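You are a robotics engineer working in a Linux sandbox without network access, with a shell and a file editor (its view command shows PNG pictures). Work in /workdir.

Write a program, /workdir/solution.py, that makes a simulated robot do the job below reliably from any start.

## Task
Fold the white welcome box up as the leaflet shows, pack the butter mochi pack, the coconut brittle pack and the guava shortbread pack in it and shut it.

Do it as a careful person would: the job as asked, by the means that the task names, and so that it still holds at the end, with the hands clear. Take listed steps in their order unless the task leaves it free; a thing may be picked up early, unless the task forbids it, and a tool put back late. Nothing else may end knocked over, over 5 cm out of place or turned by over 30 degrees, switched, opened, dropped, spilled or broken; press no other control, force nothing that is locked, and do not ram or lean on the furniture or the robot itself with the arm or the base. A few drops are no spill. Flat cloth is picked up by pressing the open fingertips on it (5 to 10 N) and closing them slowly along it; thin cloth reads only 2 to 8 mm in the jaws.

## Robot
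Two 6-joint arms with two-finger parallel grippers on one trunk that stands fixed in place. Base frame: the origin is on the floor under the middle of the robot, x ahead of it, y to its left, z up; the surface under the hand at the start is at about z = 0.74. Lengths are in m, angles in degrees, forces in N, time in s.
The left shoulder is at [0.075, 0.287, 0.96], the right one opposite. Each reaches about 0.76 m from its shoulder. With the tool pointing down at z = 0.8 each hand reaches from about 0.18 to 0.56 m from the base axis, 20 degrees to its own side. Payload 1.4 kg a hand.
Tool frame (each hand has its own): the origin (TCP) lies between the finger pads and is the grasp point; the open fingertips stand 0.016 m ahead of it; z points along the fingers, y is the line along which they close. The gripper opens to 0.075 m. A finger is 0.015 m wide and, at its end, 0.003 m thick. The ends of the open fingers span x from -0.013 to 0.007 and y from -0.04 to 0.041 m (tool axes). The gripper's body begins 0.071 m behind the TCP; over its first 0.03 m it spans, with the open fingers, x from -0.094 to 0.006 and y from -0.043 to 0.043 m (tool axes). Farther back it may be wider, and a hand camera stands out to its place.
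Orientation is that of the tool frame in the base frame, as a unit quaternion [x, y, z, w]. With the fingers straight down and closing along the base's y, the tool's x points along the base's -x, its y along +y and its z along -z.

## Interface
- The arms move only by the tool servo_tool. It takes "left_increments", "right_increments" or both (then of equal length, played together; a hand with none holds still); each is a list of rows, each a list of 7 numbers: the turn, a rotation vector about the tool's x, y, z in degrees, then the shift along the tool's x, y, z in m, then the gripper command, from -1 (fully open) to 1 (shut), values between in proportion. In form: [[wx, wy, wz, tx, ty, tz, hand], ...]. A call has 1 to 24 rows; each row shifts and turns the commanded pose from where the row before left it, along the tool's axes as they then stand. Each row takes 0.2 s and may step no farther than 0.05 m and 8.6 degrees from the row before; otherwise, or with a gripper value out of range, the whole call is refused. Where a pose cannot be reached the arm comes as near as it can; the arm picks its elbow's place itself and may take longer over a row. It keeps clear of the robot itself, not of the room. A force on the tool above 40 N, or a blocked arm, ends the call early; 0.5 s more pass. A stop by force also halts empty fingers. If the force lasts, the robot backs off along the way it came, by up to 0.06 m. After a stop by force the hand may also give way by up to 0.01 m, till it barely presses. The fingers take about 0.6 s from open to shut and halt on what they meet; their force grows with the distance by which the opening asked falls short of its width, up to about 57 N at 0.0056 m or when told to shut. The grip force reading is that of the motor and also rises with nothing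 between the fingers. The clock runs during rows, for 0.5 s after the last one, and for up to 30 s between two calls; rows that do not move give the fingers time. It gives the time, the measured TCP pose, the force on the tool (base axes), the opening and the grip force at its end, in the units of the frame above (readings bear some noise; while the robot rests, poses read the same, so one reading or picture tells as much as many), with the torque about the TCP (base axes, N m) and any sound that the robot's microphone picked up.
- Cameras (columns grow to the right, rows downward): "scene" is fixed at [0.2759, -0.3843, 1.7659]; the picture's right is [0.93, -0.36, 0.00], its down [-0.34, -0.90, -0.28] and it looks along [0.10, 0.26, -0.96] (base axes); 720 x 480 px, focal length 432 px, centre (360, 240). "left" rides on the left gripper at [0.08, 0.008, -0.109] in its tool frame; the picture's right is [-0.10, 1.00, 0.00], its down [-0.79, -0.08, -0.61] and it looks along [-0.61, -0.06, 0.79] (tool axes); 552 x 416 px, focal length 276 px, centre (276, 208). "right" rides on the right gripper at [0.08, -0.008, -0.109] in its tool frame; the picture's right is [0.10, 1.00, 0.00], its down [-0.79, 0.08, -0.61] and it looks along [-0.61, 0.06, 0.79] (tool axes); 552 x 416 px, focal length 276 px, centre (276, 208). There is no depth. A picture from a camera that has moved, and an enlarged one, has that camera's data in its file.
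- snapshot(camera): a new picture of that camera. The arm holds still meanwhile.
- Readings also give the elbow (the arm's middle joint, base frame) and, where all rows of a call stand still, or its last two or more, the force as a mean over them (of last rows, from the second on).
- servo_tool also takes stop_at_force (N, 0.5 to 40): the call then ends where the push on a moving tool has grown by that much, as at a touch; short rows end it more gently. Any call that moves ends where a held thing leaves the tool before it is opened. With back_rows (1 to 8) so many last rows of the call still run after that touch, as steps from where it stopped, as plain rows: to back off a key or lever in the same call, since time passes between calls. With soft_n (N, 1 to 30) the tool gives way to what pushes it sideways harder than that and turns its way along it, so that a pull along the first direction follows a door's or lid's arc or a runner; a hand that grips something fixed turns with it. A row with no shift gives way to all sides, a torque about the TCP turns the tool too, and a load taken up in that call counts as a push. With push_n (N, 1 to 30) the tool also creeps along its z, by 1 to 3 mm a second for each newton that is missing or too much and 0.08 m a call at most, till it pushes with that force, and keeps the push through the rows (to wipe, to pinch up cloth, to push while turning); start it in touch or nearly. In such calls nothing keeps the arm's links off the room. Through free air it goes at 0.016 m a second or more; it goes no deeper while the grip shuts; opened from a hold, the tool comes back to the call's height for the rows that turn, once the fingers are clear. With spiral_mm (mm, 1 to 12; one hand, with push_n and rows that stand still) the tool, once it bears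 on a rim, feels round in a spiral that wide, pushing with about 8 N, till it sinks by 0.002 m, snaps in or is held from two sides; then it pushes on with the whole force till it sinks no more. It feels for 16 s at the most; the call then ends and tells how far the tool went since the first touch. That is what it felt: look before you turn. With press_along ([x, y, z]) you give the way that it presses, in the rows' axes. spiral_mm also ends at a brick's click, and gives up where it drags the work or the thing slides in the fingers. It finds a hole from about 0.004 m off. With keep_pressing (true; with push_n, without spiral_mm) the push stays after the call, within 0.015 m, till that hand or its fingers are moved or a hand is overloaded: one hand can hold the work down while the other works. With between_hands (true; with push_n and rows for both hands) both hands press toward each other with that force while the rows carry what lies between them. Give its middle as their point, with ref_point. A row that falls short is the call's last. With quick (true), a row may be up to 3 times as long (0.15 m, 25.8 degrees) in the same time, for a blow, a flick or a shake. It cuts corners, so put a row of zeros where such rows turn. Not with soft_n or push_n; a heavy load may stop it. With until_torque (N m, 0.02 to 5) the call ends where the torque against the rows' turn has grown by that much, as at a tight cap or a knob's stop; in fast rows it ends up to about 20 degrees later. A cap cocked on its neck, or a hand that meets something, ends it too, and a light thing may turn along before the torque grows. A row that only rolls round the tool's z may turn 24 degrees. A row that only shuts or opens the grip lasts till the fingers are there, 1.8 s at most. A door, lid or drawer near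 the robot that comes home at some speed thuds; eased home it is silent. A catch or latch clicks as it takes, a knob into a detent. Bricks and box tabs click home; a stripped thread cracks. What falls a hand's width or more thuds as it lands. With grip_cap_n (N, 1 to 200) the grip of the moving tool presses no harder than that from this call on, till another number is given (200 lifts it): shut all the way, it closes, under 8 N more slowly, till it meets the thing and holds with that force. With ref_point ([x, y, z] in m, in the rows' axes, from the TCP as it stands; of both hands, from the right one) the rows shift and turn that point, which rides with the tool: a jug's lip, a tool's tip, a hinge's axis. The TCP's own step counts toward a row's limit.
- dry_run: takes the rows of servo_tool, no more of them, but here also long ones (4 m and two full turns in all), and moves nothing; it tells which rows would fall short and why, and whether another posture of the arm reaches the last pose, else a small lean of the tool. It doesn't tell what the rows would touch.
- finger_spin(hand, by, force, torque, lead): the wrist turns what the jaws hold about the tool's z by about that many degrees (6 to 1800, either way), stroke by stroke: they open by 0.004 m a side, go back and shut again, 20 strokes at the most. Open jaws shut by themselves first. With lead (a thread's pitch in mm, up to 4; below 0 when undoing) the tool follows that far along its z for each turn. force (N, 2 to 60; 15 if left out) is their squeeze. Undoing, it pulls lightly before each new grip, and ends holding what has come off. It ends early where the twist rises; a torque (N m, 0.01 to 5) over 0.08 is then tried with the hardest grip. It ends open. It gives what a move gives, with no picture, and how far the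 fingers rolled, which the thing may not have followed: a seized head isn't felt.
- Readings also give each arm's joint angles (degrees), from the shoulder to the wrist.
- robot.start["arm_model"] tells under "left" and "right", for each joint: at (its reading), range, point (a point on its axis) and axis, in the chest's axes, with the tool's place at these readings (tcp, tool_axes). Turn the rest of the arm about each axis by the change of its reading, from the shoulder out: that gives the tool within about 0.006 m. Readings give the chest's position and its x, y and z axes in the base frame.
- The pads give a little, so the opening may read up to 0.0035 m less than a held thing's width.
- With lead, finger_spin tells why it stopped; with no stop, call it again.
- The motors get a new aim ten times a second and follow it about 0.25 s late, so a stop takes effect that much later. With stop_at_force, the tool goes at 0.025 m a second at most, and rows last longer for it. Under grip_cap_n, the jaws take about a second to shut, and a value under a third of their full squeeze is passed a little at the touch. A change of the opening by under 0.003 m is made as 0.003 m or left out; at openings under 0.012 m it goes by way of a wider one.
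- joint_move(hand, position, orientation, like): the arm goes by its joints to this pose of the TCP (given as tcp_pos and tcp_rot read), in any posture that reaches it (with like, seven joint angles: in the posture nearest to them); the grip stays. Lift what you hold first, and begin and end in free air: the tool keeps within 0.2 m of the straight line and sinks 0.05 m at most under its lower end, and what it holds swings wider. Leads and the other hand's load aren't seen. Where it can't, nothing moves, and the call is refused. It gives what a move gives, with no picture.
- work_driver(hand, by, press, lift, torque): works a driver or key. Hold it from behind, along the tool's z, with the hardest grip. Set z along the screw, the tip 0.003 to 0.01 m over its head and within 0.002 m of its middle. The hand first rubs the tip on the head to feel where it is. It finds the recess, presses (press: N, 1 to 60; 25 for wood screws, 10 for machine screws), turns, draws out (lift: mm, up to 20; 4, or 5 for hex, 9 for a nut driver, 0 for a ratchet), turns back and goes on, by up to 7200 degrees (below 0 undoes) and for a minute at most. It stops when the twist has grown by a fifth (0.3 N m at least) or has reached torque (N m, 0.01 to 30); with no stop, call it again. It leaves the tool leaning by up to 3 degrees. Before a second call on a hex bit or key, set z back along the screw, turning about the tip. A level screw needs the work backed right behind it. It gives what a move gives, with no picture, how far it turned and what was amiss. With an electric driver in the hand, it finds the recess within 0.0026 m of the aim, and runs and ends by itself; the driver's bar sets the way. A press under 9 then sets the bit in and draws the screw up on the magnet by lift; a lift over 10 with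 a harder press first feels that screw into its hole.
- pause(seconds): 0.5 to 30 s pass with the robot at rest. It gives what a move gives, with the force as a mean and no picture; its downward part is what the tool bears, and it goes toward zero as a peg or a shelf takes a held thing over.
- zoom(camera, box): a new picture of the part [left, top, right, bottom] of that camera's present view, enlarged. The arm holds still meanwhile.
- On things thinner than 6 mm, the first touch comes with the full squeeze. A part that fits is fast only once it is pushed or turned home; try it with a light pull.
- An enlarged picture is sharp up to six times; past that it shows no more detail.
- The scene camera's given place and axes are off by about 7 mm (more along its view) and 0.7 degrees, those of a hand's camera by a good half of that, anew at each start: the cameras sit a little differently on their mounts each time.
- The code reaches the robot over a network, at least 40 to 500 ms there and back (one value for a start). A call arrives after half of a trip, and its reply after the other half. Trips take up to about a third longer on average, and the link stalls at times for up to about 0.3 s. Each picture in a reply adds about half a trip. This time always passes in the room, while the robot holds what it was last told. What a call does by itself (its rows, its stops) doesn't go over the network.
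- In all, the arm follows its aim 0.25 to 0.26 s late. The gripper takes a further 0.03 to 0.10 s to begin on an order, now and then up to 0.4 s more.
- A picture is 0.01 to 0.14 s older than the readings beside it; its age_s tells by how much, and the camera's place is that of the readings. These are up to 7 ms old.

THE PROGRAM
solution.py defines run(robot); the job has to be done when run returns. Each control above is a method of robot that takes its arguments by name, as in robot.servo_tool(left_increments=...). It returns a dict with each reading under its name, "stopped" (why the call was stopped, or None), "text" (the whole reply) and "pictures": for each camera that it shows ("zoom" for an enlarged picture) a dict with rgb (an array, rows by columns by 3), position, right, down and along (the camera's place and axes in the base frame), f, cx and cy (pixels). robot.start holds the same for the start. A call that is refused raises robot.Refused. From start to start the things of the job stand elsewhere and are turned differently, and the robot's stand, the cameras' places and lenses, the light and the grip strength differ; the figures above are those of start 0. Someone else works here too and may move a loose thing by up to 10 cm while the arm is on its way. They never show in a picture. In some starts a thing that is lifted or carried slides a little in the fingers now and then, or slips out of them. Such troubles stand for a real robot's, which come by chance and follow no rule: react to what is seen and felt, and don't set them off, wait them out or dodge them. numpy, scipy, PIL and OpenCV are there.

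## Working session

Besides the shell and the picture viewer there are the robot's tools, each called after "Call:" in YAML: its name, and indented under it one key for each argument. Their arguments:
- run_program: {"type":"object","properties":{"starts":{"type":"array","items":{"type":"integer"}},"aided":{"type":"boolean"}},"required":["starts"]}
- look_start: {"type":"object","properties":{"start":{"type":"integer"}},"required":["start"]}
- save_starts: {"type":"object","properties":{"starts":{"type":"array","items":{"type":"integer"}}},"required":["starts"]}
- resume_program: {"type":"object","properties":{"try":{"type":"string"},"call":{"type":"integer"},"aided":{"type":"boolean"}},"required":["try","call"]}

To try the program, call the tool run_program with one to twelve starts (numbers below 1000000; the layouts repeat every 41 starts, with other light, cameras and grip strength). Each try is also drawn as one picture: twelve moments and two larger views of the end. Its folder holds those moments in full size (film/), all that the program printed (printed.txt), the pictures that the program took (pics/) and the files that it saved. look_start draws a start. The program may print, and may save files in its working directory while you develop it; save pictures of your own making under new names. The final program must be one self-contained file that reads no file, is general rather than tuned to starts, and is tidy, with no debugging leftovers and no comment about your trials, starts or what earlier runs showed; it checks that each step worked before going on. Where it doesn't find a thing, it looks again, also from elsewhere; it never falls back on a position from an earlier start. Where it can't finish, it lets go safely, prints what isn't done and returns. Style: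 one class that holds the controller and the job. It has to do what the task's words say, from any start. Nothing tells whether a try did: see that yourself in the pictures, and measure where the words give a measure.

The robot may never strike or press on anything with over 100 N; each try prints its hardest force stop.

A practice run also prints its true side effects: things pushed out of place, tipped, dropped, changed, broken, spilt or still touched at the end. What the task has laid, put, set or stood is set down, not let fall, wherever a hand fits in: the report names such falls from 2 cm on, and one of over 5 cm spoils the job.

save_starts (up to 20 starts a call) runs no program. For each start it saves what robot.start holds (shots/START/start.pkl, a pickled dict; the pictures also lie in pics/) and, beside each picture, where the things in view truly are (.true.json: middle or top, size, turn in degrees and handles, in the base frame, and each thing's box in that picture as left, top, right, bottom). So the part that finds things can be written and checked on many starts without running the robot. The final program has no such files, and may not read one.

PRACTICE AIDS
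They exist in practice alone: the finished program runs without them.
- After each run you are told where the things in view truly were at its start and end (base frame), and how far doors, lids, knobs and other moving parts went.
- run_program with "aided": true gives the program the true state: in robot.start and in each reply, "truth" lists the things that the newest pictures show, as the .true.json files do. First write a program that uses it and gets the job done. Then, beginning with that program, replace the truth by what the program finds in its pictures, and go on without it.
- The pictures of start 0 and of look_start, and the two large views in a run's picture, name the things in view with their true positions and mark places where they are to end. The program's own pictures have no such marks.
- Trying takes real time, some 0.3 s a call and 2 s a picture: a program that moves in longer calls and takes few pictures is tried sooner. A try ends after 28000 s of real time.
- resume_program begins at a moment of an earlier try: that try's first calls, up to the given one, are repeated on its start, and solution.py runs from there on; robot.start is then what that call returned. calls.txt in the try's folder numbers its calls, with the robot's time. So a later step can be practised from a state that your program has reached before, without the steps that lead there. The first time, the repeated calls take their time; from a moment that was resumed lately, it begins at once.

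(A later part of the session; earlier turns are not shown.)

```bash
cd /workdir/dev; sed -n 420,810p box.py
```

```text
        hand = "right"
        rot = turn(self.along(1, 0), -7) @ frame(-UP, self.along(0, 1))
        self.approach(hand, lambda: (self.at(0, -84.5, 57) - rot[:, 2] * TIP, rot), 0)
        self.touch(hand)
        p = self.pose(hand)[0]
        for load in (14, 22):
            self.move(hand, [self.bearing(hand, p, rot, -load * UP)], count=2)
            self.trace("wall top", load)
        self.lift(hand)

    def roll_front(self):
        """Stands the front wall up and rolls the inner wall over till its tabs click; again if it springs back."""
        angle, self.heard = self.angle("front wall"), ""
        rows = [(-104 * cos(angle) - 14, 100 * sin(angle) - 10, 42, 0), (-58, 60, 38, 0), (-41, 72, 31, 20),
                (-21, 79, 28, 50), (-1, 80, 28, 58), (17, 76, 28, 58), (30, 66, 28, 58), (30, 54, 26, 56), (24, 44, 23, 52)]
        for _ in range(4):
            if self.angle("wall top") > 30:
                rows = [(-12, 76, 30, 75), (10, 76, 30, 75), (35, 72, 30, 70), (46, 64, 30, 58), (38, 52, 26, 50),
                        (27, 42, 21, 46)]
            self.roll(rows)
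            self.seat()
            if "click" in self.heard:
                self.shape = self.bent({"wall top": 93, "inner wall": 86})
                return
            self.shape = self.bent({"front wall": 50, "wall top": 54, "inner wall": 57})
        raise RuntimeError("the front wall's tabs did not click home")

    # ---------------------------------------------------------------- packing

    def spot_packs(self, view):
        """Notes the places of the packs that a view shows plainly, and gives their names."""
        found = {name: find_pack(view, name) for name in PACKS}
        seen = {name: place for name, (place, share) in found.items() if share > 0.75}
        self.places.update(seen)
        return set(seen)

    def survey(self, names):
        """Looks for these packs with the left hand from several sides, and last with the scene camera."""
        missing = set(names)
        for x, y, z, roll in ((0.27, 290, 1.0, 0), (0.39, 350, 0.94, 0), (0.33, 220, 1.0, 0), (0.44, 40, 0.94, 0),
                              (0.47, 270, 0.94, 0), (0.28, 90, 1.0, 0), (0.44, 330, 0.94, 60), (0.44, 170, 0.94, -60)):
            spot = np.array([x, (self.shape[1] + y) * MM, z])
            self.hover("left", spot, frame(-UP, turn(UP, roll) @ [-1, 0, 0]), 75)
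            missing -= self.spot_packs(self.view("left"))
            if not missing:
                break
        self.park("left")
        if missing:
            missing -= self.spot_packs(self.overview(np.array([0.45, 0.0, TABLE]), (300, 380)))
        if missing:
            raise RuntimeError("the %s is not to be seen" % " and the ".join(missing))

    def gap(self, goal):
        """How near (mm) the flat blank comes to the packs on its way to this place and turn."""
        way = np.linspace(self.shape[:3], goal, 8)
        rims = np.vstack([RIM_PLACE @ turn(UP, yaw)[:2, :2].T + (x, y) for x, y, yaw in way])
        return min(outside(pack_corners(*entry)[:4, :2], rims).min() for entry in self.places.items())

    def footprint(self, name):
        """The corners of a pack in the box's frame (mm)."""
        return (pack_corners(name, self.places[name])[:4, :2] - self.shape[:2]) @ self.axes()[:2, :2]

    def stowed(self, name):
        """Whether a pack lies square in the box, clear of where the lid's wings and flap will go."""
        x, y = self.footprint(name).T
        return np.abs(x).max() < 75 and -82 < y.min() and y.max() < 90 and np.ptp(y) < PACKS[name][0][0] + 20

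    def slot(self, name):
        """The places where a pack is lowered into the box, behind those that lie there, and to which it nudges them up."""
        others = [other for other in PACKS if other != name and self.stowed(other)]
        behind = max([-75] + [self.footprint(other)[:, 1].max() for other in others])
        front = max(-66, -71 + sum(PACKS[other][0][0] + 6.5 for other in others))
        half = PACKS[name][0][0] / 2
        ys = min(behind + 18 + half, 80 - half), max(front, behind - 4) + half
        return [np.r_[self.at(5, min(y, ys[0]))[:2] / MM, self.shape[2]] for y in ys]

    def clearance(self, name, pose, opening):
        """How far (mm) the gripper stays from the box and from the packs other than this one."""
        points = (pose[0] + pose[1][:, 2] * TIP) / MM + gripper_points(opening) @ pose[1].T
        gaps = []
        for panel, rot, shift in zip(PANELS, *layout(self.shape)):
            local = (points - shift) @ rot
            gaps.append(np.maximum(outside(outline(panel), local[:, :2]), np.abs(local[:, 2] - CARD / 2) - CARD / 2).min())
        for other in set(PACKS) - {name}:
            corners = pack_corners(other, self.places[other])
            gaps.append(np.maximum(outside(corners[:4, :2], points[:, :2]), points[:, 2] - corners[4, 2]).min())
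        return min(gaps)

    def pack_way(self, start, goal, grip):
        """The tool's poses that carry a pack from place to place: low over the desk, higher over the box's walls."""
        places = np.linspace(start, goal, 3 + int(max(np.linalg.norm((goal - start)[:2]) / 25, abs(goal - start)[2] / 20)))
        near = np.array([outside(pack_corners(next(iter(PACKS)), place)[:4, :2], self.walls()).min() < 35
                         or np.linalg.norm(place[:2] - self.shape[:2]) < 100 for place in places])
        return [pack_pose(place, grip, 75 if high else 32) for place, high in zip(places, near)]

    def walls(self):
        """Points (mm) along the tray's walls."""
        return np.array([self.at(*point)[:2] / MM for s in range(-90, 91, 10)
                         for point in ((s, -92), (s, 90), (88, s), (-88, s))])

    def route(self, name, hand, goals, pitches, leans=(0,), skews=(0,)):
        """The plainest way for this hand to take a pack to one of the goals: hand, grip, start, end and opening.

        Jaws that come down askew turn the pack as they shut."""
        width, best = PACKS[name][0][0], (np.inf, None)
        choices = [(np.abs(choice) @ [0.1, 0.3, 0.12, 0.14], *choice)
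                   for choice in itertools.product(pitches, leans, (0, -21, 21), skews)]
        for (cost, *grip, skew), flip in itertools.product(sorted(choices), (0, 180)):
            start, opening = self.places[name] + [0, 0, flip], width + 18 + abs(skew) / 2
            start += grip[2] * (turn(UP, start[2]) - turn(UP, start[2] + skew))[:, 0] + [0, 0, skew]
            first = pack_pose(start, grip, self.floor(name))
            if cost >= best[0] or self.room(hand, [first, pack_pose(start, grip, 32)]) < 4:
                continue
            free = self.clearance(name, first, opening)
            for (rank, goal), around in itertools.product(enumerate(goals if free > -2 else []), (0, 180)):
                twist = (goal[2] - start[2] + 90) % 180 - 90
                end = np.r_[goal[:2], start[2] + twist - around * np.sign(twist)]
                last = pack_pose(end, grip, CARD)
                total = cost + 0.8 * max(0, 6 - free) + abs(end - start)[2] / 180 + rank / 6
                if (total < best[0] and self.room(hand, [last]) > 4 and self.clearance(name, last, width + 2) > 1
                        and self.room(hand, [first, *self.pack_way(start, end, grip), last]) > 3):
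                    best = total, (hand, grip, start, end, opening)
        return best[1]

    def plan(self, name, hands=HANDS):
        """A route for a pack: into the box, or else to the free strip before it, which both hands reach."""
        stages = []
        for y, x in itertools.product((-150, -136, -200), (0, -50, 50, -100)):
            stage = np.r_[self.at(x, y)[:2] / MM, self.shape[2]]
            rim = np.linspace(*pack_corners(name, stage)[[[0, 3], [1, 2]], :2], 9).reshape(-1, 2)
            gaps = [outside(pack_corners(other, self.places[other])[:4, :2], rim).min() for other in set(PACKS) - {name}]
            if min(gaps) > 14 and np.linalg.norm(self.places[name][:2] - stage[:2]) > 25:
                stages.append(stage)
        ways = [(hand, self.slot(name)[:1], (0, 10, -10, 20)) for hand in reversed(hands)]
        ways += [(hand, stages, (0, 12, -12, 24, -24, 34, 44), (0, 10, -10), (0, 22, -22)) for hand in hands]
        return next(filter(None, (self.route(name, *way) for way in ways)), None)

    def floor(self, name):
        """How high over the desk a pack lies (mm)."""
        return CARD * (np.abs(self.footprint(name).mean(0)).max() < 80)

    def transfer(self, name, hand, grip, start, end, opening):
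        """Takes a pack with a light grip and sets it down at the end of its route."""
        width = PACKS[name][0][0]
        self.travel(hand, *pack_pose(start, grip, 34 + 8 * self.floor(name)), opening)
        self.follow(hand, [pack_pose(start, grip, self.floor(name) + up) for up in (28, 22, 10, 0)])
        self.move(hand, [(*self.command[hand], 0)], count=8, grip_cap_n=5)
        self.note("held %.1f" % self.width(hand), self.reading[hand + "_grip_force"])
        if abs(self.width(hand) - width) < 6 and self.move(hand, self.pack_way(start, end, grip), step=0.015, sweep=5):
            ends = [end]
            if np.linalg.norm(end[:2] - self.shape[:2]) < 90:
                self.glance(hand)
                ends = [np.r_[place[:2], end[2] + (place[2] - end[2] + 90) % 180 - 90] for place in self.slot(name)]
            way = [(ends[0], up) for up in (66, 45, 28)] * (len(ends) - 1) + [(ends[0], 12), (ends[-1], 6)]
            self.follow(hand, [pack_pose(place, grip, up) for place, up in way], tries=2)
            self.follow(hand, [pack_pose(ends[-1], grip, 2 * (len(ends) - 1) - 0.5)], tries=2)
            self.note("w %.1f F %.0f" % (self.width(hand), self.force(hand)[2]))
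            self.places[name] = ends[-1]
        self.jaws(hand, min(75, max(self.width(hand), width) + 7), count=4)
        self.lift(hand, 70)

    def find(self, hand, name, rot):
        """Looks for a pack from over its last place, or from as near as the upright hand comes; else all around."""
        out = np.r_[self.places[name][:2] * MM, 0] - self.shoulder(hand)
        short = max(0, np.linalg.norm(out) - 0.47)
        spot = self.shoulder(hand) + out - unit(out) * short + UP * (0.865 + short / 2)
        self.hover(hand, spot, frame(-UP, -out if short > 0.05 else rot[:, 0]), 75)
        view = self.view(hand)
        if np.linalg.norm(self.places[name][:2] - self.shape[:2]) < 90:
            self.glance(hand)
        if name not in self.spot_packs(view):
            self.aside("right")
            self.survey([name])

    def pack(self):
        """Puts the packs in the box in their order; one that blocks the way goes first."""
        self.station(0.43, 15)
        self.park("right")
        self.survey(PACKS)
        for _ in range(24):
            left = [name for name in PACKS if not self.stowed(name)]
            name, plan = next(((name, plan) for name in left for plan in [self.plan(name)] if plan), (None, None))
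            if not plan:
                break
            hand, grip, start = plan[:3]
            self.note(name, hand, grip, start, plan[3])
            self.aside("left" if hand == "right" else "right")
            self.find(hand, name, pack_pose(start, grip)[1])
            plan = self.plan(name, [hand])
            if plan and np.linalg.norm(self.places[name][:2] - start[:2]) < 30:
                self.transfer(name, *plan)
                self.find(hand, name, self.command[hand][1])
                self.note(self.footprint(name).mean(0))
                print()
        if left:
            raise RuntimeError("the %s could not be packed" % " and the ".join(left))

    def aside(self, hand):
        """Parks a hand unless it is far from the box and the packs."""
        if self.pose(hand)[0][1] * (1 if hand == "left" else -1) < 0.36:
            self.park(hand)

    # ---------------------------------------------------------------- shutting

    def fold_flap(self):
        self.row = np.clip(-0.08, self.shape[1] * MM + 0.05, self.shape[1] * MM + 0.12)
        self.aside("left")
        self.crease("lid flap", 0.41, 98, 5, 53)

    def fold_wings(self):
        self.crease("left lid wing", 0.41, 164, 3, 92)
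        self.crease("right lid wing", max(0.445, self.inboard - 0.01), 164, 3, 92)

    def lid_point(self, wall, lid, x, s, out):
        """A point s from the lid's crease and so far out from its inner face, at these angles."""
        rot, shift = (part[PANELS.index("lid")] for part in layout(self.bent({"back wall": wall, "lid": lid})))
        return (rot @ [x, CREASES["lid"][1][1] + s, CARD / 2 + out] + shift) * MM

    def measure_lid(self):
        """Gives the sum of the back wall's and the lid's angles: 180 when the box is shut.

        A shut lid's rims lie on the tray's, so it is the packs that tell whether the box is open."""
        self.hover("right", self.at(40, -10, 290), frame(-UP, self.along(1, 0)), 75, 0.99)
        if len(self.spot_packs(self.look("right", "back wall"))) > 1 or self.angle("back wall") < 60:
            self.shape = self.bent({"back wall": min(self.angle("back wall"), 46), "lid": min(self.angle("lid"), 54)})
            self.measure("right", [(50, 30, 0), (50, 190, 0)], {"back wall": (0, 72, 4), "lid": (0, 64, 2)}, 290)
        else:
            self.measure("right", [(20, 130, 0), (50, 165, 0)], {"lid": (24, 100, 1)}, 165, -35)
        return self.angle("back wall") + self.angle("lid")

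    def steady(self):
        """Sets the shut left fingers against the front wall, so that the box cannot slide while the lid goes up."""
        rows = [(-18, 35, 40, 0), (-10, 25, 40, 0), (-3, 25, 40, 0)]
        self.approach("left", lambda: self.front_way(rows)[0], 0)
        self.follow("left", self.front_way(rows)[1:])

    def raise_lid(self):
        """Stands the back wall and the lid up by the near wing, which swivels in the fingers, till they stay raised."""
        hand = "right"

        def pose(wall, lean, tilt):
            swivel = turn(self.along(1, 0), lean * wall / 85 - wall) @ frame(-UP, self.along(0, 1))
            return self.lid_point(wall, 0, 79, 105, 28), turn(self.along(1, 0), wall) @ turn(self.along(0, 1), tilt) @ swivel

        grips = [(lean, -7) for lean in range(55, 20, -5)] + [(25, 0), (25, 5), (20, 5)]
        for _ in range(3):
            first, angles = self.angle("back wall"), np.linspace(self.angle("back wall"), 85, 7)
            grip = next((grip for grip in grips if self.room(hand, [pose(a, *grip) for a in angles]) > 6), grips[-1])
            self.note("grip", grip)
            self.approach(hand, lambda: pose(first, *grip), 36, 0.87)
            self.jaws(hand, 0, count=5, grip_cap_n=14)
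            if self.width(hand) > 1:
                self.follow(hand, [pose(a, *grip) for a in angles[1:]])
                self.wait(4)
                self.follow(hand, [pose(a, *grip) for a in (65, 45)])
            self.jaws(hand, 36, count=3, grip_cap_n=200)
            p, rot = self.command[hand]
            self.move(hand, [(p - rot[:, 2] * 50 * MM, rot)])
            if self.measure_lid() > 25:
                return
        raise RuntimeError("the lid would not stay raised")

    def lid_pose(self, wall, lid, clear=0.0):
        """The right tool with its shut fingers on the lid's outer face."""
        total = wall + lid
        lean = np.interp(total, (15, 50, 90, 160), (-43, -37, -25, -28))
        rot = turn(self.along(1, 0), lean) @ frame(-UP, self.along(1, 0))
        s = np.interp(total, (15, 45, 90, 150), (150, 140, 120, 95))
        hinge = self.lid_point(wall, lid, 0, 0, 0)
        out, normal = unit(self.lid_point(wall, lid, 0, 1, 0) - hinge), unit(self.lid_point(wall, lid, 0, 0, 1) - hinge)
        rot = self.eased("right", hinge + out * s * MM + UP * 0.03, rot)
        near = finger_points() @ rot.T
        near = near[near @ out < (174 - s) * MM + max(0, np.min(near @ out))]
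        tip = hinge + out * s * MM - normal * ((CARD / 2 + clear) * MM + np.max(near @ normal))
        return tip - rot[:, 2] * TIP, rot

    def swing_lid(self):
        """Goes under the raised lid with the right fingers and pushes it over, till it stands ajar over the box."""
        hand, wall, lid = "right", self.angle("back wall"), self.angle("lid")
        p, rot = self.lid_pose(wall, lid, 10)
        self.travel(hand, p + self.along(0, 1) * 42 * MM, rot, 0, max(0.91, self.lid_point(wall, lid, 0, 173, 0)[2] + 0.05))
        self.follow(hand, [(p, rot)])
        way = [self.lid_pose(*angles) for angles in np.linspace((wall, lid), (90, max(lid, 30)), 8)]
        way += [self.lid_pose(90, angle) for angle in (40, 50, 58, 66) if angle > lid]
        self.shape = self.bent({"back wall": 90, "lid": 66})
        return self.follow(hand, way, most=18)

    def tuck_way(self, rows):
        """The left tool's poses for rows of: the outer fingertip's y and z, the inner one's y, and the lid's slope."""
        def pose(y, z, inner, slope, pitch):
            top = 51.2 + (91.5 - inner) * np.tan(np.radians(slope))
            lean, width = np.degrees(np.arctan2(top - z, inner - y)), np.hypot(top - z, inner - y)
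            return self.front_pose(inner + 91.5, top + 7.5 * sin(pitch), lean, width, pitch)

        for pitch in range(0, 44, 4):
            way = [pose(*row, pitch) for row in rows]
            if self.room("left", way) > 7:
                break
        return way

    def tuck(self):
        """One left finger holds the lid down while the other tucks the flap in; the right fingers back the box up."""
        rows = [(-190, 122, -122, 24), (-119, 120, -51, 33), (-118, 104, -48, 26), (-112, 92, -45, 20),
                (-94, 83, -40, 19), (-84, 76, -34, 18.5), (-74, 72, -28, 18), (-67, 68, -22, 17),
                (-70, 62, -20, 13), (-77, 59, -22, 9), (-88, 60, -26, 4), (-100, 57, -31, 0)]
        p, rot = self.pose("left")
        self.move("left", [(p + UP * 2 * MM, rot), (p - rot[:, 2] * 60 * MM, rot)], count=2)
        self.travel("left", *self.tuck_way(rows)[0], 0.88)
        self.glance("left", "back wall")
        way = self.tuck_way(rows)
        self.follow("left", way[1:4])
        self.state()
        p, rot = self.pose("right")
        self.move("right", [(p + UP * 25 * MM, rot), (p + UP * 25 * MM + self.along(0, 1) * 0.1, rot)])
        rot = self.eased("right", self.at(0, 100, 80), turn(self.along(1, 0), -35) @ frame(-UP, self.along(1, 0)))
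        behind = (125, 60), (118, 38), (104, 38), (95, 38)
        self.follow("right", [(self.at(0, y, z) - rot[:, 2] * TIP, rot) for y, z in behind])
        self.state()
        if self.follow("left", way[4:8], tries=2, most=16) and self.follow("left", way[8:], most=20):
            self.wait(8)
        self.state()

    def press_lid(self):
        """Presses a lid that stands a little ajar right down."""
        def way(rot):
            return [(self.at(0, -60, z) - rot[:, 2] * TIP, rot) for z in (100, 85, 70, 60, 54, 50, 47)]

        rot = self.apart("left", way, 5)
        self.approach("left", lambda: way(rot)[0], 0, 0.87)
        self.follow("left", way(rot)[1:], most=16)
        self.wait(8)

    def shut(self):
        """Raises the lid, swings it over and tucks it in, till it stays shut with the hands clear."""
        total = 0
        self.station(0.43, 25)
        for _ in range(5):
            if total > 155:
                self.press_lid()
            else:
                self.steady()
                if total <= 25:
                    self.raise_lid()
                if self.swing_lid():
                    self.tuck()
            self.lift("left", 70)
            self.park("left", 0.88)
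            if total <= 155:
                self.shift("right", self.along(0, 1) * 35 * MM)
                self.lift("right", 80)
            self.park("right", 0.88)
            self.shape = self.bent({"back wall": 88, "lid": 92, "lid flap": 88})
            self.wait(10)
            total = self.measure_lid()
            self.state()
            if total > 175.5:
                self.park("right", 0.95)
                return
            self.shape = self.bent({"lid flap": 70})
        raise RuntimeError("the lid would not stay shut")

    # ---------------------------------------------------------------- the job

    def let_go(self):
        """Opens both hands a little where they are and takes them away."""
        for hand in HANDS:
            self.tare(hand)
            self.jaws(hand, self.width(hand) + 10, count=4)
            self.lift(hand, 80)
        for hand in HANDS:
            self.park(hand, 0.9)

    def work(self):
        stages = {"folding the box up": (self.get_bearings, self.fold_sides, self.square_sides, self.fold_ears,
                                         self.reach_under, self.roll_front),
                  "packing it": (self.pack,),
                  "shutting it": (self.fold_flap, self.fold_wings, self.shut)}
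        for done, steps in enumerate(stages.values()):
            try:
                for step in steps:
                    step()
            except (RuntimeError, self.robot.Refused) as trouble:
                print("Not done: %s (%s)." % (", ".join(list(stages)[done:]), trouble))
                self.let_go()
                return
        print("The box is folded, packed and shut.")
```

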